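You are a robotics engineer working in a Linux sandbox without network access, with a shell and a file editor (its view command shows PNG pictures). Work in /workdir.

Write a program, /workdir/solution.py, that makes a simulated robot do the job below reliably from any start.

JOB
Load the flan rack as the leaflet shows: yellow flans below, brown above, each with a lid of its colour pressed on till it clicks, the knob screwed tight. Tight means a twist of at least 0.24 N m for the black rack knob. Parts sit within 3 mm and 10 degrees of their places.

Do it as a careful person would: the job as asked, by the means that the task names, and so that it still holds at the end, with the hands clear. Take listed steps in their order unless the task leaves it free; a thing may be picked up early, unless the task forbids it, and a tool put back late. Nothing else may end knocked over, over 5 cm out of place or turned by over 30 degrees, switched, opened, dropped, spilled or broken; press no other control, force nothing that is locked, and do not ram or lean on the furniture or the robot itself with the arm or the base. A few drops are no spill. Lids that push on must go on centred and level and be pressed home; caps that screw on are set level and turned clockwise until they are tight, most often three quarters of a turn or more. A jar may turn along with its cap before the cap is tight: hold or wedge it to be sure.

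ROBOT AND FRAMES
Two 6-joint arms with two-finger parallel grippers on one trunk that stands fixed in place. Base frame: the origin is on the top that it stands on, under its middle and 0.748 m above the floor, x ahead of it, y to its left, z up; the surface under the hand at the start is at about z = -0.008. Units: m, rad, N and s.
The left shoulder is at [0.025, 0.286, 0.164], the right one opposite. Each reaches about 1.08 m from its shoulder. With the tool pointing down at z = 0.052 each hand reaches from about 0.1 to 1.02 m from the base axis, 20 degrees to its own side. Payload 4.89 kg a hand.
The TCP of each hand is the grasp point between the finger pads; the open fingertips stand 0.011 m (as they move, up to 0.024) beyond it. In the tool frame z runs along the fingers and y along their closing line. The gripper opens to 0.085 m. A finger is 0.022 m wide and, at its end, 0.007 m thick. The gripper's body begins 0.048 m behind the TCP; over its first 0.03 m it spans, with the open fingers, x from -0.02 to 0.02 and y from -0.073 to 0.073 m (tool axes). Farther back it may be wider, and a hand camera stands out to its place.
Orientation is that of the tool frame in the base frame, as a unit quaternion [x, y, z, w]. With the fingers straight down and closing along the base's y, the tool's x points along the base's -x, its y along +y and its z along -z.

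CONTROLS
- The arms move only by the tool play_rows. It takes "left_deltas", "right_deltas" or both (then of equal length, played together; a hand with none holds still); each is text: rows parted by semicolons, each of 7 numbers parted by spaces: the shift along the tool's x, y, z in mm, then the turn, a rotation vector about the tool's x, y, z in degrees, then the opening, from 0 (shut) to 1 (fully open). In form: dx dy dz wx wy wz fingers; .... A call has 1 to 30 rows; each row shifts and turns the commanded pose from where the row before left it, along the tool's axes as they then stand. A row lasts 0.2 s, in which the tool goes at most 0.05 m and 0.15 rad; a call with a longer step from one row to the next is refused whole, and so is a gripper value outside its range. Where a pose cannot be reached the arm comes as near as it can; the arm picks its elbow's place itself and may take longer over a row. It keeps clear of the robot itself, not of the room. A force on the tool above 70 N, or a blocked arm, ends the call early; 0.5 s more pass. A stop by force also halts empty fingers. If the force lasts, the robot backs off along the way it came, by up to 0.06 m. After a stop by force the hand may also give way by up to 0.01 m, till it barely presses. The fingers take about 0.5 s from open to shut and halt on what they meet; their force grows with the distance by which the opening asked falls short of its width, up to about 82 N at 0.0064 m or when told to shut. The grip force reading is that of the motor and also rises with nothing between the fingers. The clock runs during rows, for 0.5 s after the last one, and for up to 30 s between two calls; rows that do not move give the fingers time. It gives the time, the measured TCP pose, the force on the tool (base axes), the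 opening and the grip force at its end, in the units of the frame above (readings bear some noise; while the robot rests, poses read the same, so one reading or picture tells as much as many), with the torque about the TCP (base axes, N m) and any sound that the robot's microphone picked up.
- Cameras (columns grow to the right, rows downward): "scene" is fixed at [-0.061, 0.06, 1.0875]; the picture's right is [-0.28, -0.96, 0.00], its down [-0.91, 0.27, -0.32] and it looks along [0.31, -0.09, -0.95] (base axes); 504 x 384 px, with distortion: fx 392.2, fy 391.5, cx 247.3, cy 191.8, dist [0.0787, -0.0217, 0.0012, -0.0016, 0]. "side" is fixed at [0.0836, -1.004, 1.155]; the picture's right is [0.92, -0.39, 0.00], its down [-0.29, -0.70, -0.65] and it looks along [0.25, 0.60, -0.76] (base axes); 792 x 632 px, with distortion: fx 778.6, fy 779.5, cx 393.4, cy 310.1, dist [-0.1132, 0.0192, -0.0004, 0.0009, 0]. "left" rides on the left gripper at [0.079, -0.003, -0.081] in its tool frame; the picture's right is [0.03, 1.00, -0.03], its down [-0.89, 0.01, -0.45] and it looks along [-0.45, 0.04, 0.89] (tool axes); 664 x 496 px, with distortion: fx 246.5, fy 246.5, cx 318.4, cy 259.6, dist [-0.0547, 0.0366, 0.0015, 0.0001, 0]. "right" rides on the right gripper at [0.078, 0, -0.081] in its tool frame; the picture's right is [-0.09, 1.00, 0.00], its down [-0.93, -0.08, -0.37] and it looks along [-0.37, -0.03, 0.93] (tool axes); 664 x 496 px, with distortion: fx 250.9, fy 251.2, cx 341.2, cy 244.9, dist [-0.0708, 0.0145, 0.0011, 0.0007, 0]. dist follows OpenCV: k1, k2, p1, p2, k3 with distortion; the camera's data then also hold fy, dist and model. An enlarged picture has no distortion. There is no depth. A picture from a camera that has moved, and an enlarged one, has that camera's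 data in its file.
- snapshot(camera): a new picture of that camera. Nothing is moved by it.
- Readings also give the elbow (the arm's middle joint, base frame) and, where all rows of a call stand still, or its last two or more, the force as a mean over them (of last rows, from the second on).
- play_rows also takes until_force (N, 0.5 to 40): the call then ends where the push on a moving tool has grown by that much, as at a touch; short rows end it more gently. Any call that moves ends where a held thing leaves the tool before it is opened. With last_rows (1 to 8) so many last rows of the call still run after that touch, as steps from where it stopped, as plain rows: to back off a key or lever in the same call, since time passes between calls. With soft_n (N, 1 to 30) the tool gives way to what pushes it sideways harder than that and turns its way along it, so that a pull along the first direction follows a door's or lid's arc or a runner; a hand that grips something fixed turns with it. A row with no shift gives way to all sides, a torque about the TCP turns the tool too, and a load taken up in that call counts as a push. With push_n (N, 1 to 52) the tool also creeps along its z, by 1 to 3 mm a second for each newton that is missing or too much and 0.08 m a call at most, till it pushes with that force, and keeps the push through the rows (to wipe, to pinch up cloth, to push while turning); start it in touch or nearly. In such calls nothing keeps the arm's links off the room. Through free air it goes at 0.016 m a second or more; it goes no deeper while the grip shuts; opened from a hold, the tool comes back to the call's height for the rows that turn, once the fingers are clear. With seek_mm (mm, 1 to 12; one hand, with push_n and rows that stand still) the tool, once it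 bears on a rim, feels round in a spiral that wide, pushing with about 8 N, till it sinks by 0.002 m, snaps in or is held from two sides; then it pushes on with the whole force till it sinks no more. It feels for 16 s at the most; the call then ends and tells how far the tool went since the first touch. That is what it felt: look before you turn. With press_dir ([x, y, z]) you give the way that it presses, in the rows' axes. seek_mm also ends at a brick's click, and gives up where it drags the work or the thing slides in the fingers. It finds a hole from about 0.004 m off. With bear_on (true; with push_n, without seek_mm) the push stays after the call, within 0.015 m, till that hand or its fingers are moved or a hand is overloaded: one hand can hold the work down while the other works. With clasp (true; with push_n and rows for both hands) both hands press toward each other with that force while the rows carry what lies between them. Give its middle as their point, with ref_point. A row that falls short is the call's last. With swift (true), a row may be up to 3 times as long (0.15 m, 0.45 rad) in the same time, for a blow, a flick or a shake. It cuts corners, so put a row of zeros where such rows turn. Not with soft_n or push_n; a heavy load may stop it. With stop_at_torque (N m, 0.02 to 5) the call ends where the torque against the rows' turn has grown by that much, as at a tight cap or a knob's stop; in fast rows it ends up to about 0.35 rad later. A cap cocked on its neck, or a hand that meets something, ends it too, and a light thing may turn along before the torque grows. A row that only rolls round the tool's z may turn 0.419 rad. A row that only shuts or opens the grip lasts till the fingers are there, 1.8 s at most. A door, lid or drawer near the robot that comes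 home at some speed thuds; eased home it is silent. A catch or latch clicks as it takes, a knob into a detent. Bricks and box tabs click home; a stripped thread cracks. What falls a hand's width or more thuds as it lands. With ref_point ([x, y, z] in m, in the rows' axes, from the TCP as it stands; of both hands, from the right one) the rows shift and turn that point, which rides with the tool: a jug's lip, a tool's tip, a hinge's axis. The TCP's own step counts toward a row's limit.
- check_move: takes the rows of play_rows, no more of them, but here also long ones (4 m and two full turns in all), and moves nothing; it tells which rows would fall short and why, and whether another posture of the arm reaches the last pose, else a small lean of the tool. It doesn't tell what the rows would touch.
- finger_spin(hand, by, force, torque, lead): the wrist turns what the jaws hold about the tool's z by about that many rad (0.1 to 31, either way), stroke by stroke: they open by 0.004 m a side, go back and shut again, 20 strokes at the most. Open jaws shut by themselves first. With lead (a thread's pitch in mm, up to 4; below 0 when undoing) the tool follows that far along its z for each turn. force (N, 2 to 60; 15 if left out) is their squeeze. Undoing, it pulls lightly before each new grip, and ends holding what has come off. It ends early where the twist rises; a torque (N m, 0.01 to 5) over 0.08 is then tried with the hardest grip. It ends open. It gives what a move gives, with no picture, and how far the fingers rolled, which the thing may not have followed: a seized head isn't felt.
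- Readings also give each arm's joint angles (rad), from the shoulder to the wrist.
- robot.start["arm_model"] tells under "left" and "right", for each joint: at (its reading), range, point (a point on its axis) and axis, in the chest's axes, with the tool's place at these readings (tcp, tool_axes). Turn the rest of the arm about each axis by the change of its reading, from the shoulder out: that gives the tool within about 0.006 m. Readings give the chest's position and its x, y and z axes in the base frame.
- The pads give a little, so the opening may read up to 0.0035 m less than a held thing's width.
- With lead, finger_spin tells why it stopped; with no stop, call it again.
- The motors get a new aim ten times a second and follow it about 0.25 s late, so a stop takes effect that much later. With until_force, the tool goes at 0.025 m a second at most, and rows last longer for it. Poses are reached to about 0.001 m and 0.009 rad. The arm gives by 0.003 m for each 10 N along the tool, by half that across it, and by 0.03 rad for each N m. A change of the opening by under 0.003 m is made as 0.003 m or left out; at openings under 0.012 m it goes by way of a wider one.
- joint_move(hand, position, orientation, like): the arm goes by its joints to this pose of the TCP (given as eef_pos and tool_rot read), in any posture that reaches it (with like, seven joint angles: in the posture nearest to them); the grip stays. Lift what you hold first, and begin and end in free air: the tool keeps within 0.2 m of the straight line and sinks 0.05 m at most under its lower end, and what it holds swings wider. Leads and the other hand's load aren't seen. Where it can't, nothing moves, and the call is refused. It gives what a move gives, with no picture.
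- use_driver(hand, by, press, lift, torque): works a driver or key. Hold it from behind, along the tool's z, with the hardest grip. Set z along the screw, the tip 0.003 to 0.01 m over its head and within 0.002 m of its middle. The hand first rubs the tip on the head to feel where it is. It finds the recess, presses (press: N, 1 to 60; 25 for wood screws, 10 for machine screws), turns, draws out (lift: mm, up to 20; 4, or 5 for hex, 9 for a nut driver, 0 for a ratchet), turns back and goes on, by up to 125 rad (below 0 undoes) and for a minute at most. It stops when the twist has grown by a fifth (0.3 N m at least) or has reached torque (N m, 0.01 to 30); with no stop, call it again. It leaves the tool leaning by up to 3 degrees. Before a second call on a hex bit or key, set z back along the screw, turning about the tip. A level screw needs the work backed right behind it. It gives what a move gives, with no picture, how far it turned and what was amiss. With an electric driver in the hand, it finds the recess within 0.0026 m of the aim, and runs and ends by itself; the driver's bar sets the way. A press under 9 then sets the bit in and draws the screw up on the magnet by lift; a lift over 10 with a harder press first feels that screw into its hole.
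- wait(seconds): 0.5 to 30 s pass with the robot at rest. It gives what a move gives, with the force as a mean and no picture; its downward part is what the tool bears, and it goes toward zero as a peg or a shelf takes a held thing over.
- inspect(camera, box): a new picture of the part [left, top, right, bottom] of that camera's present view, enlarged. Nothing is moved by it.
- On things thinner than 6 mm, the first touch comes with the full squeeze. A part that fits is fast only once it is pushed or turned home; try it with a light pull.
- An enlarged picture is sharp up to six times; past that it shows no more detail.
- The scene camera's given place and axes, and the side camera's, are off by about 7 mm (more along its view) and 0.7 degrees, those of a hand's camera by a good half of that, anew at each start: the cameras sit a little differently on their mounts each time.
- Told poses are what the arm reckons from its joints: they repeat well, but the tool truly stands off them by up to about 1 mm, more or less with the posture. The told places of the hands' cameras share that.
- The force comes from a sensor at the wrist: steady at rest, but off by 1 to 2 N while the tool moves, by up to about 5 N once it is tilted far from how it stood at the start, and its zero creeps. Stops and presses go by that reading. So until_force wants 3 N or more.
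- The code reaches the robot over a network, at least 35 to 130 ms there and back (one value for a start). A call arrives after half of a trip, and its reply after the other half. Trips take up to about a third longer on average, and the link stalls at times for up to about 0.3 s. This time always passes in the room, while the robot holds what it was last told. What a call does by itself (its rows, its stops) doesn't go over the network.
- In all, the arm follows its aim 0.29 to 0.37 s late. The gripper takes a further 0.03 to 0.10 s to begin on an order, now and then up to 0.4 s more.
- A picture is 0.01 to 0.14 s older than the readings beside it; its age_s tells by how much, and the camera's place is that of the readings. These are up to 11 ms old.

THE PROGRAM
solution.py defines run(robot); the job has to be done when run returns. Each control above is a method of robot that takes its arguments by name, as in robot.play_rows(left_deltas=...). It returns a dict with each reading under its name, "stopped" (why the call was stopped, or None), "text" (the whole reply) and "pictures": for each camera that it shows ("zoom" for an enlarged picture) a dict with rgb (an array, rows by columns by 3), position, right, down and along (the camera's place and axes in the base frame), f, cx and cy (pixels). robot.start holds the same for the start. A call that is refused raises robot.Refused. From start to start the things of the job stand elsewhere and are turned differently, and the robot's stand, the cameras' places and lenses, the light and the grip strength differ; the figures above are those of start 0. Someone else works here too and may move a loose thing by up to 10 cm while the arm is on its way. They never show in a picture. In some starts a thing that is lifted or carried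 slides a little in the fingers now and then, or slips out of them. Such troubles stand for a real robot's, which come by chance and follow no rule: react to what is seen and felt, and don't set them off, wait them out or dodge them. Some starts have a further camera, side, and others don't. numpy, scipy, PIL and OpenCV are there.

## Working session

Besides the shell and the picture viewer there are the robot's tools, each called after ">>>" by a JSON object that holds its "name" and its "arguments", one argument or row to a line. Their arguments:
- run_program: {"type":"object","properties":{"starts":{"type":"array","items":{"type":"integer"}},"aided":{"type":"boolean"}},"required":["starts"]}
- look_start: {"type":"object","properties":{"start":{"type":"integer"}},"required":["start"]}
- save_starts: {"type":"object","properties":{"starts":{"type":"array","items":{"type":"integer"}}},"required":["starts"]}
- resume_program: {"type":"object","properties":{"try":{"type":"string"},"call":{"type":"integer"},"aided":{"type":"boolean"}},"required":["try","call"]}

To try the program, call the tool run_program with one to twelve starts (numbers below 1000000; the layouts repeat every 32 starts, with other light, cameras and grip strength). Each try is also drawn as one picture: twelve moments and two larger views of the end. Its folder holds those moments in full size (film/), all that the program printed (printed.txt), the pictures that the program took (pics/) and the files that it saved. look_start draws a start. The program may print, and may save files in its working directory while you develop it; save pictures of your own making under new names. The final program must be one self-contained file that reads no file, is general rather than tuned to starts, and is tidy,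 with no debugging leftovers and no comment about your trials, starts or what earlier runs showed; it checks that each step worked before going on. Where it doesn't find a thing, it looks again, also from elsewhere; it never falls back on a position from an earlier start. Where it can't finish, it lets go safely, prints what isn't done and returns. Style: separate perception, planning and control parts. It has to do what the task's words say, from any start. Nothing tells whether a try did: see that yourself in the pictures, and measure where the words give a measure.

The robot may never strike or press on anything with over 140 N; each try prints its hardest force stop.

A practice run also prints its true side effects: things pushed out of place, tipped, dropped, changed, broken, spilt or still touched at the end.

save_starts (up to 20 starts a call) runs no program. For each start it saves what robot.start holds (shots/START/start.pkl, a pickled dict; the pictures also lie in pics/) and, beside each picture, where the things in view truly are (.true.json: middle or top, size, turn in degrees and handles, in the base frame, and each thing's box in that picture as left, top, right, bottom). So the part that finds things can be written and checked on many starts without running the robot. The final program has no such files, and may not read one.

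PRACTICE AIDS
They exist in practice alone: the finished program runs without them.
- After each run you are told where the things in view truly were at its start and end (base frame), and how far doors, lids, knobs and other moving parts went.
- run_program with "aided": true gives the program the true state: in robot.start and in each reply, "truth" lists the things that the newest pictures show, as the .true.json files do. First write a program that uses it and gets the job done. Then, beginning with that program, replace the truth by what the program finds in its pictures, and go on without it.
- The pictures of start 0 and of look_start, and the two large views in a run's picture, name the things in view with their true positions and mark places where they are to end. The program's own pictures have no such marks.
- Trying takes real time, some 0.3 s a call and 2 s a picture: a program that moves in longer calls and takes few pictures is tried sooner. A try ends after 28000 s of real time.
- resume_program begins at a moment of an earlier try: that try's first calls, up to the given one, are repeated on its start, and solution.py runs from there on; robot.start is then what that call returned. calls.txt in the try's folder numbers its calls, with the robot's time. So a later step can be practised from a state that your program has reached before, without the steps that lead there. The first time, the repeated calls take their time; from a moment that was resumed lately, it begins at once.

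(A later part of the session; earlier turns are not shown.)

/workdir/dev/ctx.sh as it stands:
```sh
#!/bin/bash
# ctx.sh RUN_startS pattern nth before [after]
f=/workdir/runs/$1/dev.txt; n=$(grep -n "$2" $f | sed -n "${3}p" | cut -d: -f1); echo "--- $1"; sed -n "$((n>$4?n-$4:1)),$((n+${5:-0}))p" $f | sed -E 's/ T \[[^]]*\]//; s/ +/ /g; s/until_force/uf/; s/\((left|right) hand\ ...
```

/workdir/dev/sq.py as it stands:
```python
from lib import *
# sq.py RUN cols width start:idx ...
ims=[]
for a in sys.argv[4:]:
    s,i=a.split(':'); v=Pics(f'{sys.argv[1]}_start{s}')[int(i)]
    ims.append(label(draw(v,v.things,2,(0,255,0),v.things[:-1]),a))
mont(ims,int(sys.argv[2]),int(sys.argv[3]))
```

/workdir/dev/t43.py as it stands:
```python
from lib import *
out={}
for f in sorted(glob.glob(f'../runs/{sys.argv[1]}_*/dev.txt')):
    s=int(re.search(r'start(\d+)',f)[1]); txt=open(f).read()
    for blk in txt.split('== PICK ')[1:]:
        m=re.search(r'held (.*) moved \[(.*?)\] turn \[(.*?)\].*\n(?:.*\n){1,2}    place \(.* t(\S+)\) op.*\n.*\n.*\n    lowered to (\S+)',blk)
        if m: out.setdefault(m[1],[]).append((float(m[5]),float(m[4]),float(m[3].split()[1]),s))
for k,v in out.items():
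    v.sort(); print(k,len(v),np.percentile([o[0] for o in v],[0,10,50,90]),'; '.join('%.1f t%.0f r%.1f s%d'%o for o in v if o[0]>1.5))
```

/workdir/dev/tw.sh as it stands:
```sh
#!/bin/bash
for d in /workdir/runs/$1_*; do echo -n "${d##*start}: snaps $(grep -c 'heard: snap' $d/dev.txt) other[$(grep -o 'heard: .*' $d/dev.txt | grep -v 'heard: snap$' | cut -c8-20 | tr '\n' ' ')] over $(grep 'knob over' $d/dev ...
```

>>> {"name": "run_program", "arguments": {
  "starts": [33,34,35,38,40,42,43,44,45,46,47,51]
}}

```text
start 33: the program ran to its end; ended at 1066 s after 486 calls; force stops 0; side effects: none; picture: runs/033_start33/film.png
truly, at the start (base frame, m): rack foot middle [0.313, -0.018, 0.065], turned -79.0 degrees; three-cup tier middle [0.491, 0.304, 0.018], turned -79.0 degrees; three-cup tier middle [0.576, -0.295, 0.018], turned -81.0 degrees; egg flan middle [0.349, 0.234, 0.017], turned -72.0 degrees; egg flan middle [0.255, 0.217, 0.017], turned -163.0 degrees; egg flan middle [0.294, 0.134, 0.017], turned 118.0 degrees; coffee flan middle [0.233, 0.296, 0.017], turned -33.0 degrees; coffee flan middle [0.325, 0.328, 0.017], turned 47.0 degrees; coffee flan middle [0.382, 0.156, 0.017], turned 105.0 degrees; spoked lid guard middle [0.468, 0.059, -0.001], turned -67.0 degrees; yellow flan lid middle [0.415, -0.25, 0.002], turned -158.0 degrees; yellow flan lid middle [0.43, -0.33, 0.002], turned 99.0 degrees; yellow flan lid middle [0.342, -0.352, 0.002], turned -47.0 degrees; brown flan lid middle [0.288, -0.204, 0.002], turned -78.0 degrees; brown flan lid middle [0.312, -0.279, 0.002], turned 46.0 degrees; brown flan lid middle [0.364, -0.185, 0.002], turned 55.0 degrees
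truly, at the end (base frame, m): rack foot middle [0.313, -0.019, 0.065], turned -79.0 degrees; three-cup tier middle [0.324, -0.017, 0.03], turned -80.0 degrees; three-cup tier middle [0.323, -0.016, 0.084], turned -79.0 degrees; egg flan middle [0.298, -0.06, 0.027], turned -82.0 degrees; egg flan middle [0.357, -0.011, 0.027], turned -43.0 degrees; egg flan middle [0.285, 0.016, 0.027], turned 6.0 degrees; coffee flan middle [0.356, -0.009, 0.081], turned -33.0 degrees; coffee flan middle [0.283, 0.015, 0.081], turned 38.0 degrees; coffee flan middle [0.298, -0.06, 0.081], turned 34.0 degrees; spoked lid guard middle [0.313, -0.018, 0.12], turned -78.0 degrees; yellow flan lid middle [0.298, -0.06, 0.046], turned 72.0 degrees; yellow flan lid middle [0.285, 0.016, 0.046], turned -130.0 degrees; yellow flan lid middle [0.357, -0.011, 0.046], turned -47.0 degrees; brown flan lid middle [0.283, 0.015, 0.1], turned -77.0 degrees; brown flan lid middle [0.298, -0.06, 0.1], turned 116.0 degrees; brown flan lid middle [0.356, -0.009, 0.1], turned 55.0 degrees
#111 Setback: the yellow flan slipped out of the fingers
#486 The rack is loaded and the knob is tight.

start 34: the program ran to its end; ended at 1002 s after 457 calls; force stops 0; side effects: none; picture: runs/033_start34/film.png
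truly, at the start (base frame, m): rack foot middle [0.268, -0.108, 0.073], turned -3.0 degrees; three-cup tier middle [0.58, 0.148, 0.025], turned -167.0 degrees; three-cup tier middle [0.467, -0.438, 0.025], turned -112.0 degrees; egg flan middle [0.368, 0.042, 0.024], turned -70.0 degrees; egg flan middle [0.305, 0.106, 0.024], turned -132.0 degrees; egg flan middle [0.27, 0.049, 0.024], turned 115.0 degrees; coffee flan middle [0.395, 0.213, 0.024], turned 125.0 degrees; coffee flan middle [0.28, 0.23, 0.024], turned -39.0 degrees; coffee flan middle [0.378, 0.136, 0.024], turned 10.0 degrees; spoked lid guard middle [0.455, -0.071, 0.006], turned -100.0 degrees; yellow flan lid middle [0.305, -0.449, 0.009], turned 134.0 degrees; yellow flan lid middle [0.223, -0.364, 0.009], turned -101.0 degrees; yellow flan lid middle [0.31, -0.29, 0.009], turned -58.0 degrees; brown flan lid middle [0.205, -0.471, 0.009], turned 4.0 degrees; brown flan lid middle [0.297, -0.379, 0.009], turned 114.0 degrees; brown flan lid middle [0.212, -0.264, 0.009], turned 51.0 degrees
truly, at the end (base frame, m): rack foot middle [0.267, -0.108, 0.073], turned -3.0 degrees; three-cup tier middle [0.257, -0.113, 0.092], turned 116.0 degrees; three-cup tier middle [0.276, -0.114, 0.037], turned -125.0 degrees; egg flan middle [0.305, -0.134, 0.034], turned -80.0 degrees; egg flan middle [0.226, -0.128, 0.034], turned 97.0 degrees; egg flan middle [0.271, -0.063, 0.034], turned -146.0 degrees; coffee flan middle [0.305, -0.134, 0.09], turned 67.0 degrees; coffee flan middle [0.226, -0.128, 0.09], turned -39.0 degrees; coffee flan middle [0.27, -0.063, 0.09], turned 31.0 degrees; spoked lid guard middle [0.267, -0.108, 0.129], turned -124.0 degrees; yellow flan lid middle [0.226, -0.128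, 0.053], turned -17.0 degrees; yellow flan lid middle [0.305, -0.134, 0.053], turned -102.0 degrees; yellow flan lid middle [0.271, -0.063, 0.053], turned 2.0 degrees; brown flan lid middle [0.27, -0.063, 0.109], turned 54.0 degrees; brown flan lid middle [0.305, -0.134, 0.109], turned 115.0 degrees; brown flan lid middle [0.226, -0.128, 0.109], turned 52.0 degrees
#194 Setback: the jaws did not close on the tier alone
#457 The rack is loaded and the knob is tight.

start 35: the program ran to its end; ended at 963 s after 437 calls; force stops 0; side effects: none; picture: runs/033_start35/film.png
truly, at the start (base frame, m): rack foot middle [0.285, -0.063, 0.073], turned -78.0 degrees; three-cup tier middle [0.558, 0.229, 0.026], turned -65.0 degrees; three-cup tier middle [0.529, -0.455, 0.026], turned 112.0 degrees; egg flan middle [0.241, 0.058, 0.025], turned -101.0 degrees; egg flan middle [0.252, 0.151, 0.025], turned -14.0 degrees; egg flan middle [0.351, 0.241, 0.025], turned -80.0 degrees; coffee flan middle [0.255, 0.228, 0.025], turned 162.0 degrees; coffee flan middle [0.32, 0.153, 0.025], turned 176.0 degrees; coffee flan middle [0.353, 0.064, 0.025], turned -48.0 degrees; spoked lid guard middle [0.448, -0.016, 0.008], turned -102.0 degrees; yellow flan lid middle [0.327, -0.435, 0.011], turned 75.0 degrees; yellow flan lid middle [0.287, -0.342, 0.011], turned -152.0 degrees; yellow flan lid middle [0.319, -0.238, 0.011], turned 109.0 degrees; brown flan lid middle [0.392, -0.369, 0.011], turned 99.0 degrees; brown flan lid middle [0.194, -0.415, 0.005], turned -107.0 degrees; brown flan lid middle [0.218, -0.291, 0.011], turned -170.0 degrees
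truly, at the end (base frame, m): rack foot middle [0.284, -0.062, 0.073], turned -79.0 degrees; three-cup tier middle [0.296, -0.06, 0.037], turned -79.0 degrees; three-cup tier middle [0.281, -0.072, 0.091], turned 161.0 degrees; egg flan middle [0.328, -0.053, 0.035], turned -112.0 degrees; egg flan middle [0.271, -0.103, 0.035], turned -95.0 degrees; egg flan middle [0.257, -0.029, 0.035], turned 148.0 degrees; coffee flan middle [0.328, -0.053, 0.088], turned 160.0 degrees; coffee flan middle [0.271, -0.103, 0.088], turned -136.0 degrees; coffee flan middle [0.257, -0.029, 0.088], turned -69.0 degrees; spoked lid guard middle [0.284, -0.061, 0.126], turned -79.0 degrees; yellow flan lid middle [0.271, -0.103, 0.053], turned -96.0 degrees; yellow flan lid middle [0.328, -0.053, 0.053], turned -154.0 degrees; yellow flan lid middle [0.257, -0.029, 0.053], turned -133.0 degrees; brown flan lid middle [0.257, -0.029, 0.107], turned 158.0 degrees; brown flan lid middle [0.328, -0.053, 0.107], turned -108.0 degrees; brown flan lid middle [0.271, -0.103, 0.107], turned -142.0 degrees
#437 The rack is loaded and the knob is tight.

start 38: the program ran to its end; ended at 1060 s after 511 calls; force stops 0; side effects: none; picture: runs/033_start38/film.png
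truly, at the start (base frame, m): rack foot middle [0.26, 0.011, 0.071], turned -104.0 degrees; three-cup tier middle [0.565, 0.237, 0.023], turned 121.0 degrees; three-cup tier middle [0.383, -0.336, 0.023], turned 23.0 degrees; egg flan middle [0.297, 0.345, 0.023], turned -81.0 degrees; egg flan middle [0.305, 0.266, 0.023], turned -24.0 degrees; egg flan middle [0.356, 0.165, 0.023], turned 28.0 degrees; coffee flan middle [0.396, 0.226, 0.023], turned 18.0 degrees; coffee flan middle [0.411, 0.298, 0.023], turned -134.0 degrees; coffee flan middle [0.23, 0.157, 0.026], turned -165.0 degrees; spoked lid guard middle [0.43, 0.067, 0.005], turned -113.0 degrees; yellow flan lid middle [0.131, -0.295, 0.008], turned 171.0 degrees; yellow flan lid middle [0.238, -0.23, 0.008], turned 157.0 degrees; yellow flan lid middle [0.157, -0.226, 0.008], turned 35.0 degrees; brown flan lid middle [0.211, -0.313, 0.008], turned -169.0 degrees; brown flan lid middle [0.267, -0.145, 0.008], turned 36.0 degrees; brown flan lid middle [0.179, -0.099, 0.008], turned 165.0 degrees
truly, at the end (base frame, m): rack foot middle [0.259, 0.009, 0.071], turned -107.0 degrees; three-cup tier middle [0.251, 0.001, 0.089], turned 132.0 degrees; three-cup tier middle [0.257, 0.019, 0.035], turned 13.0 degrees; egg flan middle [0.25, 0.052, 0.032], turned 37.0 degrees; egg flan middle [0.227, -0.022, 0.032], turned -59.0 degrees; egg flan middle [0.302, -0.005, 0.032], turned 95.0 degrees; coffee flan middle [0.249, 0.052, 0.087], turned -55.0 degrees; coffee flan middle [0.302, -0.006, 0.087], turned -137.0 degrees; coffee flan middle [0.226, -0.022, 0.087], turned -167.0 degrees; spoked lid guard middle [0.259, 0.008, 0.125], turned -108.0 degrees; yellow flan lid middle [0.227, -0.022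, 0.051], turned 37.0 degrees; yellow flan lid middle [0.302, -0.005, 0.051], turned 154.0 degrees; yellow flan lid middle [0.25, 0.052, 0.051], turned 92.0 degrees; brown flan lid middle [0.302, -0.006, 0.106], turned -172.0 degrees; brown flan lid middle [0.226, -0.022, 0.106], turned 43.0 degrees; brown flan lid middle [0.249, 0.052, 0.106], turned 163.0 degrees
#75 Setback: the yellow flan is not where it was
#366 Setback: the jaws did not close on the guard alone
#511 The rack is loaded and the knob is tight.

start 40: the program ran to its end; ended at 1201 s after 555 calls; force stops 0; side effects: none; picture: runs/033_start40/film.png
truly, at the start (base frame, m): rack foot middle [0.289, -0.058, 0.072], turned -92.0 degrees; three-cup tier middle [0.477, 0.343, 0.026], turned -166.0 degrees; three-cup tier middle [0.582, -0.321, 0.026], turned 141.0 degrees; egg flan middle [0.203, 0.195, 0.025], turned 167.0 degrees; egg flan middle [0.322, 0.119, 0.025], turned 170.0 degrees; egg flan middle [0.198, 0.276, 0.025], turned 0.0 degrees; coffee flan middle [0.273, 0.311, 0.025], turned 16.0 degrees; coffee flan middle [0.308, 0.227, 0.025], turned 136.0 degrees; coffee flan middle [0.211, 0.107, 0.025], turned -145.0 degrees; spoked lid guard middle [0.432, 0.054, 0.008], turned -87.0 degrees; yellow flan lid middle [0.267, -0.406, 0.005], turned -49.0 degrees; yellow flan lid middle [0.407, -0.27, 0.011], turned 85.0 degrees; yellow flan lid middle [0.329, -0.281, 0.011], turned 144.0 degrees; brown flan lid middle [0.444, -0.349, 0.011], turned -169.0 degrees; brown flan lid middle [0.27, -0.249, 0.011], turned -68.0 degrees; brown flan lid middle [0.369, -0.192, 0.011], turned 70.0 degrees
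truly, at the end (base frame, m): rack foot middle [0.289, -0.059, 0.072], turned -92.0 degrees; three-cup tier middle [0.301, -0.059, 0.037], turned -92.0 degrees; three-cup tier middle [0.283, -0.068, 0.089], turned 146.0 degrees; egg flan middle [0.267, -0.095, 0.035], turned 66.0 degrees; egg flan middle [0.27, -0.021, 0.035], turned -91.0 degrees; egg flan middle [0.333, -0.06, 0.035], turned -1.0 degrees; coffee flan middle [0.333, -0.062, 0.087], turned 14.0 degrees; coffee flan middle [0.271, -0.02, 0.087], turned 95.0 degrees; coffee flan middle [0.265, -0.095, 0.087], turned -118.0 degrees; spoked lid guard middle [0.289, -0.059, 0.124], turned -92.0 degrees; yellow flan lid middle [0.333, -0.06, 0.053], turned -50.0 degrees; yellow flan lid middle [0.267, -0.095, 0.053], turned -45.0 degrees; yellow flan lid middle [0.27, -0.021, 0.053], turned -136.0 degrees; brown flan lid middle [0.271, -0.02, 0.105], turned -119.0 degrees; brown flan lid middle [0.333, -0.062, 0.105], turned -70.0 degrees; brown flan lid middle [0.265, -0.095, 0.105], turned 68.0 degrees
#60 Setback: the tier is not where it was
#110 Setback: the left arm finds no clear way
#555 The rack is loaded and the knob is tight.

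start 42: the program ran to its end; ended at 997 s after 485 calls; force stops 0; side effects: none; picture: runs/033_start42/film.png
truly, at the start (base frame, m): rack foot middle [0.285, 0.033, 0.071], turned -94.0 degrees; three-cup tier middle [0.531, 0.269, 0.025], turned -86.0 degrees; three-cup tier middle [0.485, -0.31, 0.025], turned -139.0 degrees; egg flan middle [0.287, 0.281, 0.025], turned 134.0 degrees; egg flan middle [0.241, 0.186, 0.025], turned -97.0 degrees; egg flan middle [0.304, 0.337, 0.025], turned -91.0 degrees; coffee flan middle [0.364, 0.175, 0.025], turned -95.0 degrees; coffee flan middle [0.377, 0.235, 0.025], turned 1.0 degrees; coffee flan middle [0.375, 0.312, 0.025], turned 133.0 degrees; spoked lid guard middle [0.443, 0.049, 0.007], turned -97.0 degrees; yellow flan lid middle [0.178, -0.295, 0.01], turned -63.0 degrees; yellow flan lid middle [0.207, -0.211, 0.01], turned 144.0 degrees; yellow flan lid middle [0.201, -0.128, 0.01], turned -117.0 degrees; brown flan lid middle [0.276, -0.263, 0.01], turned -89.0 degrees; brown flan lid middle [0.242, -0.346, 0.01], turned -101.0 degrees; brown flan lid middle [0.307, -0.131, 0.014], turned -112.0 degrees
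truly, at the end (base frame, m): rack foot middle [0.284, 0.033, 0.071], turned -94.0 degrees; three-cup tier middle [0.28, 0.043, 0.036], turned 25.0 degrees; three-cup tier middle [0.294, 0.033, 0.089], turned -94.0 degrees; egg flan middle [0.26, -0.002, 0.034], turned 92.0 degrees; egg flan middle [0.327, 0.03, 0.034], turned -108.0 degrees; egg flan middle [0.266, 0.073, 0.034], turned 89.0 degrees; coffee flan middle [0.259, -0.003, 0.086], turned -95.0 degrees; coffee flan middle [0.264, 0.072, 0.086], turned -79.0 degrees; coffee flan middle [0.326, 0.031, 0.086], turned 134.0 degrees; spoked lid guard middle [0.283, 0.033, 0.123], turned -94.0 degrees; yellow flan lid middle [0.327, 0.03, 0.052], turned -63.0 degrees; yellow flan lid middle [0.266, 0.073, 0.052], turned -126.0 degrees; yellow flan lid middle [0.26, -0.002, 0.052], turned -86.0 degrees; brown flan lid middle [0.264, 0.072, 0.105], turned -88.0 degrees; brown flan lid middle [0.259, -0.003, 0.105], turned -102.0 degrees; brown flan lid middle [0.326, 0.031, 0.105], turned -113.0 degrees
#175 Setback: the fingers met something on the way to the yellow lid
#485 The rack is loaded and the knob is tight.

start 43: the program ran to its end; ended at 971 s after 444 calls; force stops 0; side effects: none; picture: runs/033_start43/film.png
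truly, at the start (base frame, m): rack foot middle [0.279, 0.031, 0.064], turned -89.0 degrees; three-cup tier middle [0.604, 0.234, 0.017], turned -17.0 degrees; three-cup tier middle [0.394, -0.354, 0.017], turned 29.0 degrees; egg flan middle [0.275, 0.166, 0.017], turned -96.0 degrees; egg flan middle [0.399, 0.235, 0.017], turned 143.0 degrees; egg flan middle [0.343, 0.389, 0.017], turned 64.0 degrees; coffee flan middle [0.373, 0.169, 0.017], turned 16.0 degrees; coffee flan middle [0.291, 0.271, 0.017], turned 146.0 degrees; coffee flan middle [0.44, 0.322, 0.017], turned 41.0 degrees; spoked lid guard middle [0.45, 0.085, -0.001], turned -117.0 degrees; yellow flan lid middle [0.306, -0.111, 0.002], turned 98.0 degrees; yellow flan lid middle [0.294, -0.199, 0.002], turned -62.0 degrees; yellow flan lid middle [0.215, -0.11, 0.002], turned 179.0 degrees; brown flan lid middle [0.252, -0.306, 0.002], turned -58.0 degrees; brown flan lid middle [0.08, -0.262, -0.004], turned 149.0 degrees; brown flan lid middle [0.172, -0.303, 0.002], turned 121.0 degrees
truly, at the end (base frame, m): rack foot middle [0.278, 0.033, 0.064], turned -91.0 degrees; three-cup tier middle [0.289, 0.033, 0.082], turned -91.0 degrees; three-cup tier middle [0.273, 0.042, 0.029], turned 29.0 degrees; egg flan middle [0.258, 0.071, 0.026], turned 102.0 degrees; egg flan middle [0.256, -0.005, 0.026], turned 19.0 degrees; egg flan middle [0.323, 0.031, 0.026], turned 81.0 degrees; coffee flan middle [0.256, -0.004, 0.079], turned 84.0 degrees; coffee flan middle [0.322, 0.032, 0.079], turned 145.0 degrees; coffee flan middle [0.258, 0.071, 0.079], turned 28.0 degrees; spoked lid guard middle [0.278, 0.033, 0.117], turned -92.0 degrees; yellow flan lid middle [0.256, -0.005, 0.045],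 turned 105.0 degrees; yellow flan lid middle [0.258, 0.071, 0.045], turned 47.0 degrees; yellow flan lid middle [0.323, 0.031, 0.045], turned 175.0 degrees; brown flan lid middle [0.256, -0.004, 0.098], turned -60.0 degrees; brown flan lid middle [0.258, 0.071, 0.098], turned 136.0 degrees; brown flan lid middle [0.322, 0.032, 0.098], turned 117.0 degrees
#444 The rack is loaded and the knob is tight.

start 44: the program ran to its end; ended at 693 s after 399 calls; force stops 0; side effects: none; picture: runs/033_start44/film.png
truly, at the start (base frame, m): rack foot middle [0.283, 0.006, 0.07], turned -97.0 degrees; three-cup tier middle [0.598, 0.3, 0.024], turned 161.0 degrees; three-cup tier middle [0.529, -0.397, 0.024], turned -165.0 degrees; egg flan middle [0.421, 0.344, 0.023], turned 69.0 degrees; egg flan middle [0.298, 0.256, 0.023], turned -98.0 degrees; egg flan middle [0.371, 0.163, 0.023], turned -98.0 degrees; coffee flan middle [0.32, 0.356, 0.023], turned 175.0 degrees; coffee flan middle [0.396, 0.236, 0.023], turned 0.0 degrees; coffee flan middle [0.287, 0.174, 0.023], turned -98.0 degrees; spoked lid guard middle [0.44, 0.023, 0.006], turned 178.0 degrees; yellow flan lid middle [0.209, -0.338, 0.013], turned -47.0 degrees; yellow flan lid middle [0.314, -0.232, 0.009], turned -98.0 degrees; yellow flan lid middle [0.242, -0.138, 0.009], turned -98.0 degrees; brown flan lid middle [0.303, -0.314, 0.009], turned -98.0 degrees; brown flan lid middle [0.223, -0.203, 0.009], turned -136.0 degrees; brown flan lid middle [0.325, -0.149, 0.009], turned -98.0 degrees
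truly, at the end (base frame, m): rack foot middle [0.283, 0.006, 0.07], turned -97.0 degrees; three-cup tier middle [0.277, -0.003, 0.035], turned 143.0 degrees; three-cup tier middle [0.529, -0.397, 0.024], turned -165.0 degrees; egg flan middle [0.266, 0.045, 0.033], turned 179.0 degrees; egg flan middle [0.257, -0.029, 0.033], turned -88.0 degrees; egg flan middle [0.327, 0.0, 0.033], turned -8.0 degrees; coffee flan middle [0.32, 0.356, 0.023], turned 175.0 degrees; coffee flan middle [0.396, 0.236, 0.023], turned 0.0 degrees; coffee flan middle [0.287, 0.174, 0.023], turned -98.0 degrees; spoked lid guard middle [0.44, 0.023, 0.006], turned 178.0 degrees; yellow flan lid middle [0.209, -0.338, 0.013], turned -47.0 degrees; yellow flan lid middle [0.314, -0.232, 0.009], turned -98.0 degrees; yellow flan lid middle [0.242, -0.138, 0.009], turned -98.0 degrees; brown flan lid middle [0.303, -0.314, 0.009], turned -98.0 degrees; brown flan lid middle [0.223, -0.203, 0.009], turned -136.0 degrees; brown flan lid middle [0.325, -0.149, 0.009], turned -98.0 degrees
#137 Setback: the fingers have no room round the yellow lid
#202 Setback: the fingers have no room round the yellow lid
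#267 Setback: the fingers have no room round the yellow lid
#332 Setback: the fingers have no room round the yellow lid
#397 Setback: the fingers have no room round the yellow lid
#399 Not done: yellow lid not on the rack; tier not on the rack; brown flan not on the rack; brown lid not on the rack; guard not on the rack; knob not on the rack

start 45: the program ran to its end; ended at 1007 s after 472 calls; force stops 0; side effects: none; picture: runs/033_start45/film.png
truly, at the start (base frame, m): rack foot middle [0.272, 0.046, 0.071], turned -92.0 degrees; three-cup tier middle [0.582, 0.332, 0.023], turned -97.0 degrees; three-cup tier middle [0.47, -0.295, 0.023], turned 1.0 degrees; egg flan middle [0.28, 0.293, 0.023], turned -9.0 degrees; egg flan middle [0.351, 0.302, 0.023], turned 128.0 degrees; egg flan middle [0.27, 0.231, 0.023], turned 22.0 degrees; coffee flan middle [0.277, 0.398, 0.023], turned 58.0 degrees; coffee flan middle [0.4, 0.394, 0.023], turned 85.0 degrees; coffee flan middle [0.339, 0.229, 0.023], turned 6.0 degrees; spoked lid guard middle [0.457, 0.098, 0.005], turned -104.0 degrees; yellow flan lid middle [0.224, -0.261, 0.008], turned 118.0 degrees; yellow flan lid middle [0.312, -0.204, 0.008], turned -57.0 degrees; yellow flan lid middle [0.3, -0.276, 0.008], turned 71.0 degrees; brown flan lid middle [0.243, -0.131, 0.008], turned -178.0 degrees; brown flan lid middle [0.121, -0.235, 0.002], turned 174.0 degrees; brown flan lid middle [0.322, -0.103, 0.008], turned -176.0 degrees
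truly, at the end (base frame, m): rack foot middle [0.272, 0.045, 0.071], turned -92.0 degrees; three-cup tier middle [0.284, 0.045, 0.035], turned -91.0 degrees; three-cup tier middle [0.266, 0.055, 0.09], turned 27.0 degrees; egg flan middle [0.318, 0.045, 0.032], turned 128.0 degrees; egg flan middle [0.251, 0.085, 0.032], turned -124.0 degrees; egg flan middle [0.25, 0.007, 0.032], turned 52.0 degrees; coffee flan middle [0.316, 0.043, 0.087], turned 56.0 degrees; coffee flan middle [0.247, 0.007, 0.087], turned 13.0 degrees; coffee flan middle [0.251, 0.085, 0.087], turned -25.0 degrees; spoked lid guard middle [0.272, 0.046, 0.126], turned -93.0 degrees; yellow flan lid middle [0.318, 0.045, 0.051], turned 118.0 degrees; yellow flan lid middle [0.251, 0.085, 0.051], turned 13.0 degrees; yellow flan lid middle [0.25, 0.007, 0.051], turned -129.0 degrees; brown flan lid middle [0.247, 0.007, 0.106], turned -179.0 degrees; brown flan lid middle [0.316, 0.043, 0.106], turned 172.0 degrees; brown flan lid middle [0.251, 0.085, 0.106], turned 113.0 degrees
#109 Setback: the yellow flan is not where it was
#472 The rack is loaded and the knob is tight.

start 46: the program ran to its end; ended at 1073 s after 533 calls; force stops 0; side effects: none; picture: runs/033_start46/film.png
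truly, at the start (base frame, m): rack foot middle [0.258, -0.026, 0.068], turned -97.0 degrees; three-cup tier middle [0.455, 0.282, 0.02], turned 130.0 degrees; three-cup tier middle [0.508, -0.339, 0.02], turned -173.0 degrees; egg flan middle [0.311, 0.263, 0.02], turned 29.0 degrees; egg flan middle [0.242, 0.143, 0.02], turned 110.0 degrees; egg flan middle [0.226, 0.28, 0.02], turned 71.0 degrees; coffee flan middle [0.235, 0.211, 0.02], turned 67.0 degrees; coffee flan middle [0.339, 0.198, 0.02], turned -102.0 degrees; coffee flan middle [0.329, 0.135, 0.02], turned 134.0 degrees; spoked lid guard middle [0.423, 0.055, 0.002], turned -85.0 degrees; yellow flan lid middle [0.276, -0.395, 0.009], turned -77.0 degrees; yellow flan lid middle [0.325, -0.15, 0.011], turned -19.0 degrees; yellow flan lid middle [0.206, -0.207, 0.005], turned -3.0 degrees; brown flan lid middle [0.355, -0.397, 0.011], turned -61.0 degrees; brown flan lid middle [0.246, -0.289, 0.005], turned -76.0 degrees; brown flan lid middle [0.339, -0.26, 0.005], turned 171.0 degrees
truly, at the end (base frame, m): rack foot middle [0.257, -0.027, 0.068], turned -97.0 degrees; three-cup tier middle [0.25, -0.036, 0.032], turned 143.0 degrees; three-cup tier middle [0.251, -0.036, 0.086], turned 142.0 degrees; egg flan middle [0.231, -0.062, 0.03], turned -102.0 degrees; egg flan middle [0.24, 0.014, 0.03], turned -30.0 degrees; egg flan middle [0.301, -0.032, 0.03], turned 91.0 degrees; coffee flan middle [0.302, -0.033, 0.083], turned 67.0 degrees; coffee flan middle [0.241, 0.013, 0.083], turned -102.0 degrees; coffee flan middle [0.231, -0.062, 0.083], turned 133.0 degrees; spoked lid guard middle [0.258, -0.027, 0.121], turned -97.0 degrees; yellow flan lid middle [0.231, -0.062, 0.048],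 turned 173.0 degrees; yellow flan lid middle [0.24, 0.014, 0.048], turned 61.0 degrees; yellow flan lid middle [0.301, -0.032, 0.048], turned -3.0 degrees; brown flan lid middle [0.231, -0.062, 0.102], turned -30.0 degrees; brown flan lid middle [0.302, -0.033, 0.102], turned -77.0 degrees; brown flan lid middle [0.241, 0.013, 0.102], turned -128.0 degrees
#263 Setback: the brown flan does not sit in its seat
#322 Setback: the brown flan is not where it was
#533 The rack is loaded and the knob is tight.

start 47: the program ran to its end; ended at 1042 s after 485 calls; force stops 0; side effects: none; picture: runs/033_start47/film.png
truly, at the start (base frame, m): rack foot middle [0.294, -0.024, 0.072], turned -82.0 degrees; three-cup tier middle [0.633, 0.254, 0.025], turned -123.0 degrees; three-cup tier middle [0.507, -0.37, 0.025], turned -162.0 degrees; egg flan middle [0.374, 0.349, 0.025], turned 128.0 degrees; egg flan middle [0.313, 0.251, 0.025], turned 58.0 degrees; egg flan middle [0.262, 0.178, 0.025], turned 69.0 degrees; coffee flan middle [0.31, 0.358, 0.025], turned 169.0 degrees; coffee flan middle [0.41, 0.264, 0.025], turned -135.0 degrees; coffee flan middle [0.38, 0.176, 0.025], turned -133.0 degrees; spoked lid guard middle [0.453, 0.057, 0.007], turned -99.0 degrees; yellow flan lid middle [0.204, -0.351, 0.011], turned -13.0 degrees; yellow flan lid middle [0.333, -0.257, 0.011], turned -59.0 degrees; yellow flan lid middle [0.308, -0.342, 0.011], turned -47.0 degrees; brown flan lid middle [0.329, -0.188, 0.011], turned -84.0 degrees; brown flan lid middle [0.137, -0.256, 0.004], turned -67.0 degrees; brown flan lid middle [0.221, -0.149, 0.011], turned 76.0 degrees
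truly, at the end (base frame, m): rack foot middle [0.294, -0.023, 0.072], turned -82.0 degrees; three-cup tier middle [0.305, -0.022, 0.09], turned -82.0 degrees; three-cup tier middle [0.291, -0.033, 0.037], turned 159.0 degrees; egg flan middle [0.268, 0.011, 0.034], turned 108.0 degrees; egg flan middle [0.339, -0.016, 0.034], turned 47.0 degrees; egg flan middle [0.28, -0.064, 0.034], turned -12.0 degrees; coffee flan middle [0.338, -0.018, 0.088], turned 148.0 degrees; coffee flan middle [0.278, -0.064, 0.088], turned -147.0 degrees; coffee flan middle [0.268, 0.011, 0.088], turned 160.0 degrees; spoked lid guard middle [0.295, -0.023, 0.125], turned -81.0 degrees; yellow flan lid middle [0.28, -0.064, 0.053], turned -123.0 degrees; yellow flan lid middle [0.268, 0.011, 0.053], turned 91.0 degrees; yellow flan lid middle [0.339, -0.016, 0.053], turned -48.0 degrees; brown flan lid middle [0.278, -0.064, 0.106], turned -66.0 degrees; brown flan lid middle [0.338, -0.018, 0.106], turned -67.0 degrees; brown flan lid middle [0.268, 0.011, 0.106], turned 76.0 degrees
#115 Setback: the yellow flan slipped out of the fingers
#485 The rack is loaded and the knob is tight.

start 51: the program ran to its end; ended at 1020 s after 487 calls; force stops 0; side effects: none; picture: runs/033_start51/film.png
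truly, at the start (base frame, m): rack foot middle [0.304, -0.029, 0.07], turned -69.0 degrees; three-cup tier middle [0.516, 0.277, 0.024], turned -92.0 degrees; three-cup tier middle [0.534, -0.399, 0.024], turned -130.0 degrees; egg flan middle [0.266, 0.128, 0.024], turned 139.0 degrees; egg flan middle [0.266, 0.192, 0.024], turned -121.0 degrees; egg flan middle [0.351, 0.147, 0.024], turned -112.0 degrees; coffee flan middle [0.262, 0.271, 0.024], turned 133.0 degrees; coffee flan middle [0.34, 0.281, 0.024], turned -33.0 degrees; coffee flan middle [0.336, 0.216, 0.024], turned -43.0 degrees; spoked lid guard middle [0.447, 0.03, 0.006], turned -87.0 degrees; yellow flan lid middle [0.356, -0.207, 0.01], turned 39.0 degrees; yellow flan lid middle [0.348, -0.287, 0.01], turned 49.0 degrees; yellow flan lid middle [0.253, -0.211, 0.01], turned 74.0 degrees; brown flan lid middle [0.346, -0.374, 0.01], turned -14.0 degrees; brown flan lid middle [0.198, -0.387, 0.003], turned 134.0 degrees; brown flan lid middle [0.275, -0.368, 0.01], turned 2.0 degrees
truly, at the end (base frame, m): rack foot middle [0.304, -0.029, 0.07], turned -69.0 degrees; three-cup tier middle [0.315, -0.025, 0.035], turned -69.0 degrees; three-cup tier middle [0.314, -0.025, 0.088], turned -68.0 degrees; egg flan middle [0.345, -0.014, 0.033], turned -101.0 degrees; egg flan middle [0.271, -0.002, 0.033], turned 31.0 degrees; egg flan middle [0.298, -0.072, 0.033], turned -121.0 degrees; coffee flan middle [0.344, -0.013, 0.085], turned 135.0 degrees; coffee flan middle [0.271, -0.002, 0.085], turned -101.0 degrees; coffee flan middle [0.298, -0.072, 0.085], turned -33.0 degrees; spoked lid guard middle [0.304, -0.029, 0.122], turned -69.0 degrees; yellow flan lid middle [0.345, -0.014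, 0.051], turned 39.0 degrees; yellow flan lid middle [0.271, -0.002, 0.051], turned 154.0 degrees; yellow flan lid middle [0.298, -0.072, 0.051], turned -16.0 degrees; brown flan lid middle [0.298, -0.072, 0.104], turned -65.0 degrees; brown flan lid middle [0.344, -0.013, 0.104], turned 135.0 degrees; brown flan lid middle [0.271, -0.002, 0.104], turned -17.0 degrees
#343 Setback: the jaws did not close on the guard alone
#487 The rack is loaded and the knob is tight.
```

```bash
cd /workdir/dev && export OMP_NUM_THREADS=1 OPENBLAS_NUM_THREADS=1 && ./tw.sh 033; python t43.py 033; ./ctx.sh 033_start44 Setback 1 24 0 | grep -v ' pic '; ./ctx.sh 033_start34 Setback 1 8 0; ./ctx.sh 033_start38 Setback 2 7 0;  ./ctx.sh 033_start51 Setback 1 7 0
```

```text
33: snaps 6 other[] over -0.1 minrack 0.42 T 0.10 0.12 0.15 0.18 0.17 0.27 0.36 0.40 0.52 0.56 =0.52 
34: snaps 6 other[] over 0.5 minrack 0.37 T 0.11 0.17 0.25 0.31 0.03 0.22 0.18 =0.25 0.26 0.20 0.97 0.98 =0.97 
35: snaps 6 other[] over -1.1 minrack 0.33 T 0.11 0.15 0.23 0.32 0.37 0.47 0.59 0.55 =0.55 
38: snaps 6 other[] over -0.7 minrack 0.49 T 0.12 0.15 0.19 0.25 0.25 0.31 0.48 0.43 0.39 0.41 =0.43 0.64 0.71 =0.64 
40: snaps 6 other[] over -0.4 minrack 0.33 T 0.19 0.27 0.01 0.37 0.43 0.26 0.59 0.66 =0.59 
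42: snaps 6 other[] over 1.5 minrack 0.39 T 0.11 0.14 0.20 0.28 0.34 0.40 0.44 0.36 0.35 0.19 =0.40 0.43 0.35 0.21 0.36 =0.36 
43: snaps 6 other[] over -0.9 minrack 0.44 T 0.18 0.26 0.22 0.18 0.27 0.33 0.29 0.43 0.37 0.31 0.33 =0.37 0.55 0.58 =0.55 
44: snaps 0 other[] over  minrack 0.51 T 
45: snaps 6 other[] over 0.6 minrack 0.37 T 0.09 0.16 0.22 0.28 0.22 0.12 0.15 =0.22 0.22 0.45 0.60 0.69 =0.60 
46: snaps 6 other[] over -0.3 minrack 0.43 T 0.09 0.13 0.18 0.11 0.17 0.44 0.52 0.59 =0.52 
47: snaps 6 other[] over -0.6 minrack 0.40 T 0.11 0.16 0.21 0.28 0.35 0.42 0.45 0.59 0.68 =0.59 
51: snaps 6 other[] over -0.7 minrack 0.43 T 0.05 0.12 0.20 0.22 0.28 0.40 0.45 0.36 0.28 0.23 =0.40 0.52 0.45 0.33 0.34 =0.45 
tier 23 [-0.8  -0.18  0.1   0.28] 
yellow flan 36 [-1.2 -0.8 -0.2  0.4] 4.2 t0 r0.2 s46
yellow lid 33 [-0.1  0.4  1.1  1.5] 1.7 t28 r0.0 s42; 2.5 t0 r-0.0 s51; 5.2 t0 r-0.0 s46
brown flan 33 [-2.1  -0.98 -0.5   1.18] 2.3 t15 r0.0 s40; 3.7 t0 r-0.2 s35; 3.7 t0 r-0.3 s46
brown lid 33 [-0.6  -0.28  0.6   1.66] 1.7 t0 r-0.0 s33; 1.7 t28 r-0.0 s42; 6.2 t28 r-0.1 s47; 6.2 t40 r-0.0 s35
guard 11 [-0.7 -0.5  0.1 26.8] 3.1 t0 r0.0 s42; 26.8 t0 r0.1 s35; 27.7 t0 r-0.2 s40
knob 11 [-2.2 -1.1 -0.6  0.7] 1.8 t0 r-0.0 s42
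--- 033_start44
 grasp yellow lid right (242.5 -137.4 25.8 y30.0 t0.0) op 66 cl 3.6 cost 2.5
 grasp yellow lid right (214.0 -338.2 28.6 y10.0 t28.0) op 66 cl 7.5 cost 5.0
== PICK yellow lid right (210.1 -338.8 2.9 y0.0 l0.0) cpu 45
#121 t227 left=17 (370.3 379.7 279.9 y0.1 t0.0) F [ 0.8 -0.5 0.8] w63.2 g0 
 grasp yellow lid right (214.0 -338.2 28.6 y10.0 t28.0) op 66 cl 7.5 cost 5.0
#123 t231 right=11 (243.9 -332.0 85.9 y9.7 t27.8) F [-0.9 -0.2 -0.6] w65.9 g0 
 locate yellow lid (209.2 -338.6 8.0 y0.0 l8.2) moved [-0.94 0.3 5.08] dyaw 0.0 score 0.93 sc 0.980
 grasp yellow lid right (213.5 -334.2 33.2 y10.2 t31.3) op 66 cl 8.5 cost 5.0
#127 t234 right=7 (244.8 -320.6 88.2 y10.4 t31.4) F [-1.3 -1.2 -0.2] w65.9 g0 
 locate yellow lid (209.5 -337.4 8.7 y0.0 l0.0) moved [0.34 1.13 0.72] dyaw 0.0 score 0.88 sc 0.979
 grasp yellow lid right (213.3 -336.1 34.4 y20.0 t28.0) op 66 cl 4.7 cost 4.9
#131 t238 right=8 (242.4 -325.1 91.4 y19.9 t27.9) F [-1.4 -0.5 -0.5] w65.9 g0 
 locate yellow lid (209.5 -338.4 7.9 y0.0 l7.7) moved [-0.02 -1.01 -0.83] dyaw 0.0 score 0.93 sc 0.980
 grasp yellow lid right (213.7 -333.7 33.1 y20.3 t32.3) op 66 cl 5.9 cost 5.0
#135 t242 right=6 (243.6 -315.4 88.2 y20.2 t32.2) F [-1.2 -0.9 -0.2] w65.9 g0 
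 locate yellow lid (209.6 -337.5 8.7 y0.0 l0.0) moved [0.18 0.97 0.83] dyaw 0.0 score 0.89 sc 0.978
PRINT Setback: the fingers have no room round the yellow lid
--- 033_start34
#188 t368 left=2 (577.1 159.3 110.4 y2.9 t0.2) F [-0.5 -0.2 0.4] w43.7 g0 
#189 t372 left=15 uf=5 (577.3 159.0 45.8 y2.9 t0.2) F [ 0.3 -0.5 0.5] w43.7 g0 
#190 pic 49 left f432
 locate tier (602.8 139.0 -3.0 y-17.6 l0.0) moved [ 25.5 -20.6 0. ] dyaw -60.6 score 0.39 sc 1.024
#191 t378 left=18 uf=5 (602.8 139.1 45.4 y-57.5 t0.2) F [-0.4 -0.4 0.2] w43.7 g0 
#192 t379 left=1 (602.8 139.0 45.3 y-57.5 t0.2) F [-0.4 -0.1 0. ] w17.7 g0 
#193 t380 left=1 (602.8 139.0 45.3 y-57.5 t0.2) F [-0.5 0. 0.2] w43.7 g0 
#194 t383 left=9 (577.6 158.9 110.8 y2.7 t0.2) F [ 0.2 -0.3 -0.3] w43.7 g0 
PRINT Setback: the jaws did not close on the tier alone
--- 033_start38
#361 t646 right=2 (430.2 66.3 91.6 y-2.7 t0.1) F [-0.5 -0.4 0.1] w43.7 g0 
#362 t650 right=15 uf=5 (430.5 66.5 25.3 y-2.7 t0.1) F [ 0.1 -0.8 0.5] w43.7 g0 
#363 pic 98 right f592
 locate guard (430.2 66.4 -3.9 y7.3 l0.0) moved [0.46 0.4 0. ] dyaw 0.1 score 0.80 sc 1.013
#364 t652 right=1 (430.6 66.5 25.6 y-2.7 t0.1) F [ 0.7 -1. 0.3] w23.1 g21 
#365 t653 right=1 (430.6 66.5 25.6 y-2.7 t0.1) F [ 0.2 -0.8 0.4] w42.7 g0 
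#366 t654 right=4 (429.7 66.7 90.4 y-2.7 t0.1) F [ 0.1 -0.2 -0.1] w42.7 g0 
PRINT Setback: the jaws did not close on the guard alone
--- 033_start51
#338 t613 right=2 (446.4 29.5 92.6 y-67.4 t0.5) F [0.1 0. 0.5] w42.3 g0 
#339 t617 right=15 uf=5 (446.3 29.9 27.8 y-67.4 t0.2) F [0.4 0.1 0.2] w42.3 g0 
#340 pic 87 right f650
 locate guard (447.2 30.0 -2.4 y32.7 l0.0) moved [ 0.02 -0.01 0. ] dyaw 0.2 score 0.77 sc 0.980
#341 t619 right=1 (446.2 29.9 28.2 y-67.4 t0.0) F [-0.1 0.3 1.2] w22.4 g16 
#342 t620 right=1 (446.2 29.9 28.2 y-67.4 t0.0) F [ 0.1 -0.2 0.2] w42.0 g0 
#343 t622 right=4 (446.4 30.2 93.0 y-66.9 t0.3) F [ 0.5 0. -0.2] w42.0 g0 
PRINT Setback: the jaws did not close on the guard alone
```

```bash
cd /workdir/dev && ./ctx.sh 033_start40 Setback 1 5 0;  ./ctx.sh 033_start40 Setback 2 10 0; grep "  tier (" ../runs/033_start40/dev.txt; ./ctx.sh 033_start42 Setback 1 10 0; ./ctx.sh 033_start46 Setback 1 16 0; ./ctx.sh 033_start46 Setback 2 5 0;  ./ctx.sh 033_start45 Setback 1 5 0;  ./ctx.sh 033_start38 Setback 1 5 0
```

```text
--- 033_start40
#56 t115 left=30 (376.6 368.6 279.8 y-7.2 t0.7) F [-0.2 -0.4 0.8] w85.3 g0 
#57 t116 left=5 (370.2 379.7 280.9 y-0.0 t0.2) F [-0.2 -0.2 0.6] w85.3 g0 
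 grasp tier right (587.8 -321.6 49.0 y-99.3 t40.0) op 43 cl 20.0 cost 6.2
#59 t123 right=23 (581.7 -362.8 98.8 y-99.4 t40.2) F [ 0.8 -0.7 1.6] w43.3 g0 
#60 pic 16 right f244
PRINT Setback: the tier is not where it was
--- 033_start40
 yellow flan (322.9 119.3 5.2 y-0.0 l0.0) 0.73
 brown flan (273.3 310.8 5.2 y-0.0 l0.0) 0.76
 yellow flan (199.0 276.5 5.2 y-0.0 l0.0) 0.72
 yellow lid (269.5 -405.2 -0.8 y0.0 l0.0) 0.66
 knob (435.2 -72.9 -0.8 y0.0 l0.0) 0.83
 locate tier (324.4 -26.5 10.5 y43.5 l0.0) moved [34.32 31.08 0. ] dyaw 45.2 score 0.08 sc 0.981
 grasp tier left (474.5 362.5 49.0 y93.7 t40.0) op 43 cl 7.9 cost 6.4
 grasp tier right (651.5 -302.3 49.0 y-120.3 t40.0) op 43 cl 20.0 cost 6.9
== PICK tier left (475.1 354.1 -0.8 y43.7 l0.0) cpu 55
 grasp tier left (474.5 362.5 49.0 y93.7 t40.0) op 43 cl 7.9 cost 6.4
PRINT Setback: the left arm finds no clear way
        tier (475.2 354.2 -0.8 y43.7 l0.0) 0.71
        tier (589.2 -313.2 -0.8 y110.7 l0.0) 0.73
        tier (475.1 354.1 -0.8 y43.7 l0.0) 0.71
        tier (655.8 -295.0 -0.8 y109.7 l0.0) 0.72
        tier (475.2 354.1 -0.8 y43.8 l0.0) 0.70
        tier (655.9 -295.1 -0.8 y109.8 l0.0) 0.69
--- 033_start42
 grasp yellow lid right (201.2 -127.6 30.0 y160.0 t0.0) op 66 cl 2.4 cost 6.8
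== PICK yellow lid right (201.2 -127.6 4.6 y0.0 l0.0) cpu 57
 grasp yellow lid right (201.2 -127.6 30.0 y160.0 t0.0) op 66 cl 2.4 cost 6.8
#170 t325 right=15 (201.1 -127.4 95.1 y159.8 t0.3) F [0.2 0.1 0.5] w66.5 g0 
#171 pic 45 right f265
#172 pic 46 right f1139
 locate yellow lid (200.9 -127.6 4.6 y0.0 l0.0) moved [-0.32 0.03 0. ] dyaw 0.0 score 0.85 sc 0.981
#173 t327 right=2 (201.1 -127.4 95.1 y159.7 t0.2) F [0.4 0. 0.4] w66.5 g0 
#174 t330 right=15 uf=5 (201.0 -127.5 33.1 y159.7 t0.3) F [0.3 0.1 1.6] w66.5 g0 STOP<row 15 : touch ~> 
#175 t332 right=4 (200.3 -127.8 94.8 y159.7 t0.2) F [0.3 0. 0. ] w66.5 g0 
PRINT Setback: the fingers met something on the way to the yellow lid
--- 033_start46
 locate brown flan (329.0 134.7 -0.2 y0.0 l0.0) moved [-0. -0.36 -0. ] dyaw 0.0 score 0.76 sc 1.000
#254 t456 left=1 (329.2 135.4 50.5 y39.9 t0.5) F [-0.3 0.6 0.7] w50.0 g16 
#255 t458 left=3 (329.3 135.5 65.2 y39.9 t0.5) F [-0.7 -0.1 -1.7] w50.0 g17 
#257 t463 left=20 (231.9 -60.2 192.2 y39.9 t0.4) F [-0.3 0. -1.3] w50.0 g17 
#258 pic 67 left f568
 held brown flan moved [-0.1 0.36 0. ] turn [-0.02 -0.3 0. ] score 0.88
 rack (258.5 -26.0 -6.2 y112.3 l0.0) 0.49
 place (231.6 -60.4 113.6 y39.9 t0.5) op 64 cl 20.0 seat (231.2 -60.7 62.9 y0.0 l0.0) held [ 0.43 0.37 50.74]
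#259 t467 left=4 uf=8 (232.3 -60.4 126.8 y39.9 t0.5) F [-0.1 0.1 -1.1] w50.0 g17 
#260 t469 left=11 uf=4 soft_n=1 (232.3 -60.9 117.3 y39.9 t0.5) F [ 0.1 0.4 -1.4] w50.0 g17 STOP<row 8 : touch ~> 
 lowered to 3.7
#261 t470 left=1 (232.3 -60.9 117.5 y39.9 t0.5) F [-0.1 0.4 -0.1] w64.0 g0 
#262 t472 left=4 (232.1 -60.8 168.0 y39.9 t0.5) F [-0.3 0.6 -0.4] w64.0 g0 
#263 pic 68 left f584
 rack (258.9 -25.0 -6.2 y112.3 l0.0) 0.49
 locate brown flan (230.1 -62.9 66.6 y-0.0 l0.0) moved [-2. -1.86 0. ] dyaw 0.0 score 0.67 sc 0.984
PRINT Setback: the brown flan does not sit in its seat
--- 033_start46
 grasp brown flan right (340.7 -509.2 43.9 y-0.0 t0.0) op 64 cl 20.0 cost 1.4
#320 t573 right=10 (340.7 -509.2 109.0 y-0.0 t0.1) F [1. 0.7 0.1] w64.0 g0 
#321 pic 85 right f234
#322 pic 86 right f1027
 locate brown flan (319.4 -514.0 -6.2 y0.0 l0.0) moved [-21.32 -4.81 0. ] dyaw 0.0 score 0.30 sc 0.995
PRINT Setback: the brown flan is not where it was
--- 033_start45
 locate yellow flan (350.5 301.4 2.2 y-0.0 l0.0) moved [-0.82 0.06 0. ] dyaw 0.0 score 0.72 sc 1.016
#107 t208 left=2 (351.2 301.0 116.7 y30.2 t0.3) F [ 0.2 -0.5 -0.3] w64.9 g0 
#108 t212 left=14 uf=5 (351.3 300.8 51.8 y30.1 t0.3) F [0. 0. 0.4] w64.9 g0 
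#109 pic 32 left f823
 locate yellow flan (331.6 288.4 2.2 y-0.0 l0.0) moved [-18.84 -12.98 0. ] dyaw 0.0 score 0.19 sc 1.011
PRINT Setback: the yellow flan is not where it was
--- 033_start38
== PICK yellow flan left (304.8 266.2 2.1 y-0.0 l0.0) cpu 37
#72 t152 right=21 (370.1 -379.2 280.3 y0.1 t0.2) F [-0.4 -0.5 0.7] w43.7 g0 
 grasp yellow flan left (304.8 266.2 52.1 y-0.0 t0.0) op 65 cl 6.0 cost 1.4
#74 t156 left=10 (304.5 266.7 117.5 y-0.5 t0.1) F [0.1 0. 0.6] w64.4 g0 
#75 pic 20 left f237
PRINT Setback: the yellow flan is not where it was
```

```bash
cd /workdir/dev && export OMP_NUM_THREADS=1 OPENBLAS_NUM_THREADS=1 && grep -n "brown flan (" ../runs/033_start46/dev.txt | grep -v 'grasp\|place' | sed -n 4,24p | cut -c1-130; python sq.py 033 3 600 46:68 46:85 46:86 42:45 44:35 44:37
```

```text
328:    locate brown flan (235.6 211.3 -0.2 y0.0 l0.0) moved [-0.05 -0.21  0.  ] dyaw 0.0 score 0.75 sc 1.001
332:    locate brown flan (235.0 211.3 -0.2 y0.0 l0.0) moved [-0.63 -0.08  0.  ] dyaw 0.0 score 0.81 sc 1.000
347:    locate brown flan (302.3 -32.5 62.6 y-0.0 l0.0) moved [ 0.75 -0.23  0.  ] dyaw -0.0 score 0.73 sc 0.989
355:    locate brown flan (329.0 135.1 -0.2 y-0.0 l0.0) moved [-0.4  -0.19  0.  ] dyaw 0.0 score 0.76 sc 1.001
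359:    locate brown flan (329.0 134.7 -0.2 y0.0 l0.0) moved [-0.   -0.36 -0.  ] dyaw 0.0 score 0.76 sc 1.000
374:    locate brown flan (230.1 -62.9 66.6 y-0.0 l0.0) moved [-2.   -1.86  0.  ] dyaw 0.0 score 0.67 sc 0.984
424:      R brown flan (302.0 -32.7 62.9 y-0.1 l0.0) 0.79
428:        brown flan (339.3 198.1 -0.2 y0.0 l0.0) 0.78
430:        brown flan (340.7 -509.2 -6.2 y-0.0 l0.0) 0.48
432:    locate brown flan (241.8 20.0 62.9 y-7.6 l0.0) moved [0.68 5.31 0.  ] dyaw 0.0 score 0.13 sc 0.997
433:    locate brown flan (231.5 -61.8 62.9 y-7.6 l0.0) moved [ 0.52 -0.56  0.  ] dyaw 0.0 score 0.66 sc 0.989
443:    locate brown flan (319.4 -514.0 -6.2 y0.0 l0.0) moved [-21.32  -4.81   0.  ] dyaw 0.0 score 0.30 sc 0.995
492:      R brown flan (302.0 -32.8 62.9 y-0.1 l0.0) 0.79
496:        brown flan (339.4 198.4 -0.2 y0.0 l0.0) 0.80
499:    locate brown flan (242.2 20.2 62.9 y-7.7 l0.0) moved [1.02 5.52 0.  ] dyaw 0.0 score 0.13 sc 1.002
500:    locate brown flan (231.5 -61.8 62.9 y-7.7 l0.0) moved [ 0.57 -0.66  0.  ] dyaw 0.0 score 0.64 sc 0.987
508:    locate brown flan (339.0 197.6 -0.2 y-0.0 l0.0) moved [-0.43 -0.76  0.  ] dyaw 0.0 score 0.77 sc 1.001
512:    locate brown flan (339.3 197.5 -0.2 y-0.0 l0.0) moved [ 0.29 -0.13  0.  ] dyaw 0.0 score 0.83 sc 1.001
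527:    locate brown flan (241.5 15.3 62.8 y-0.0 l0.0) moved [0.22 0.45 0.  ] dyaw 0.0 score 0.78 sc 0.999
```

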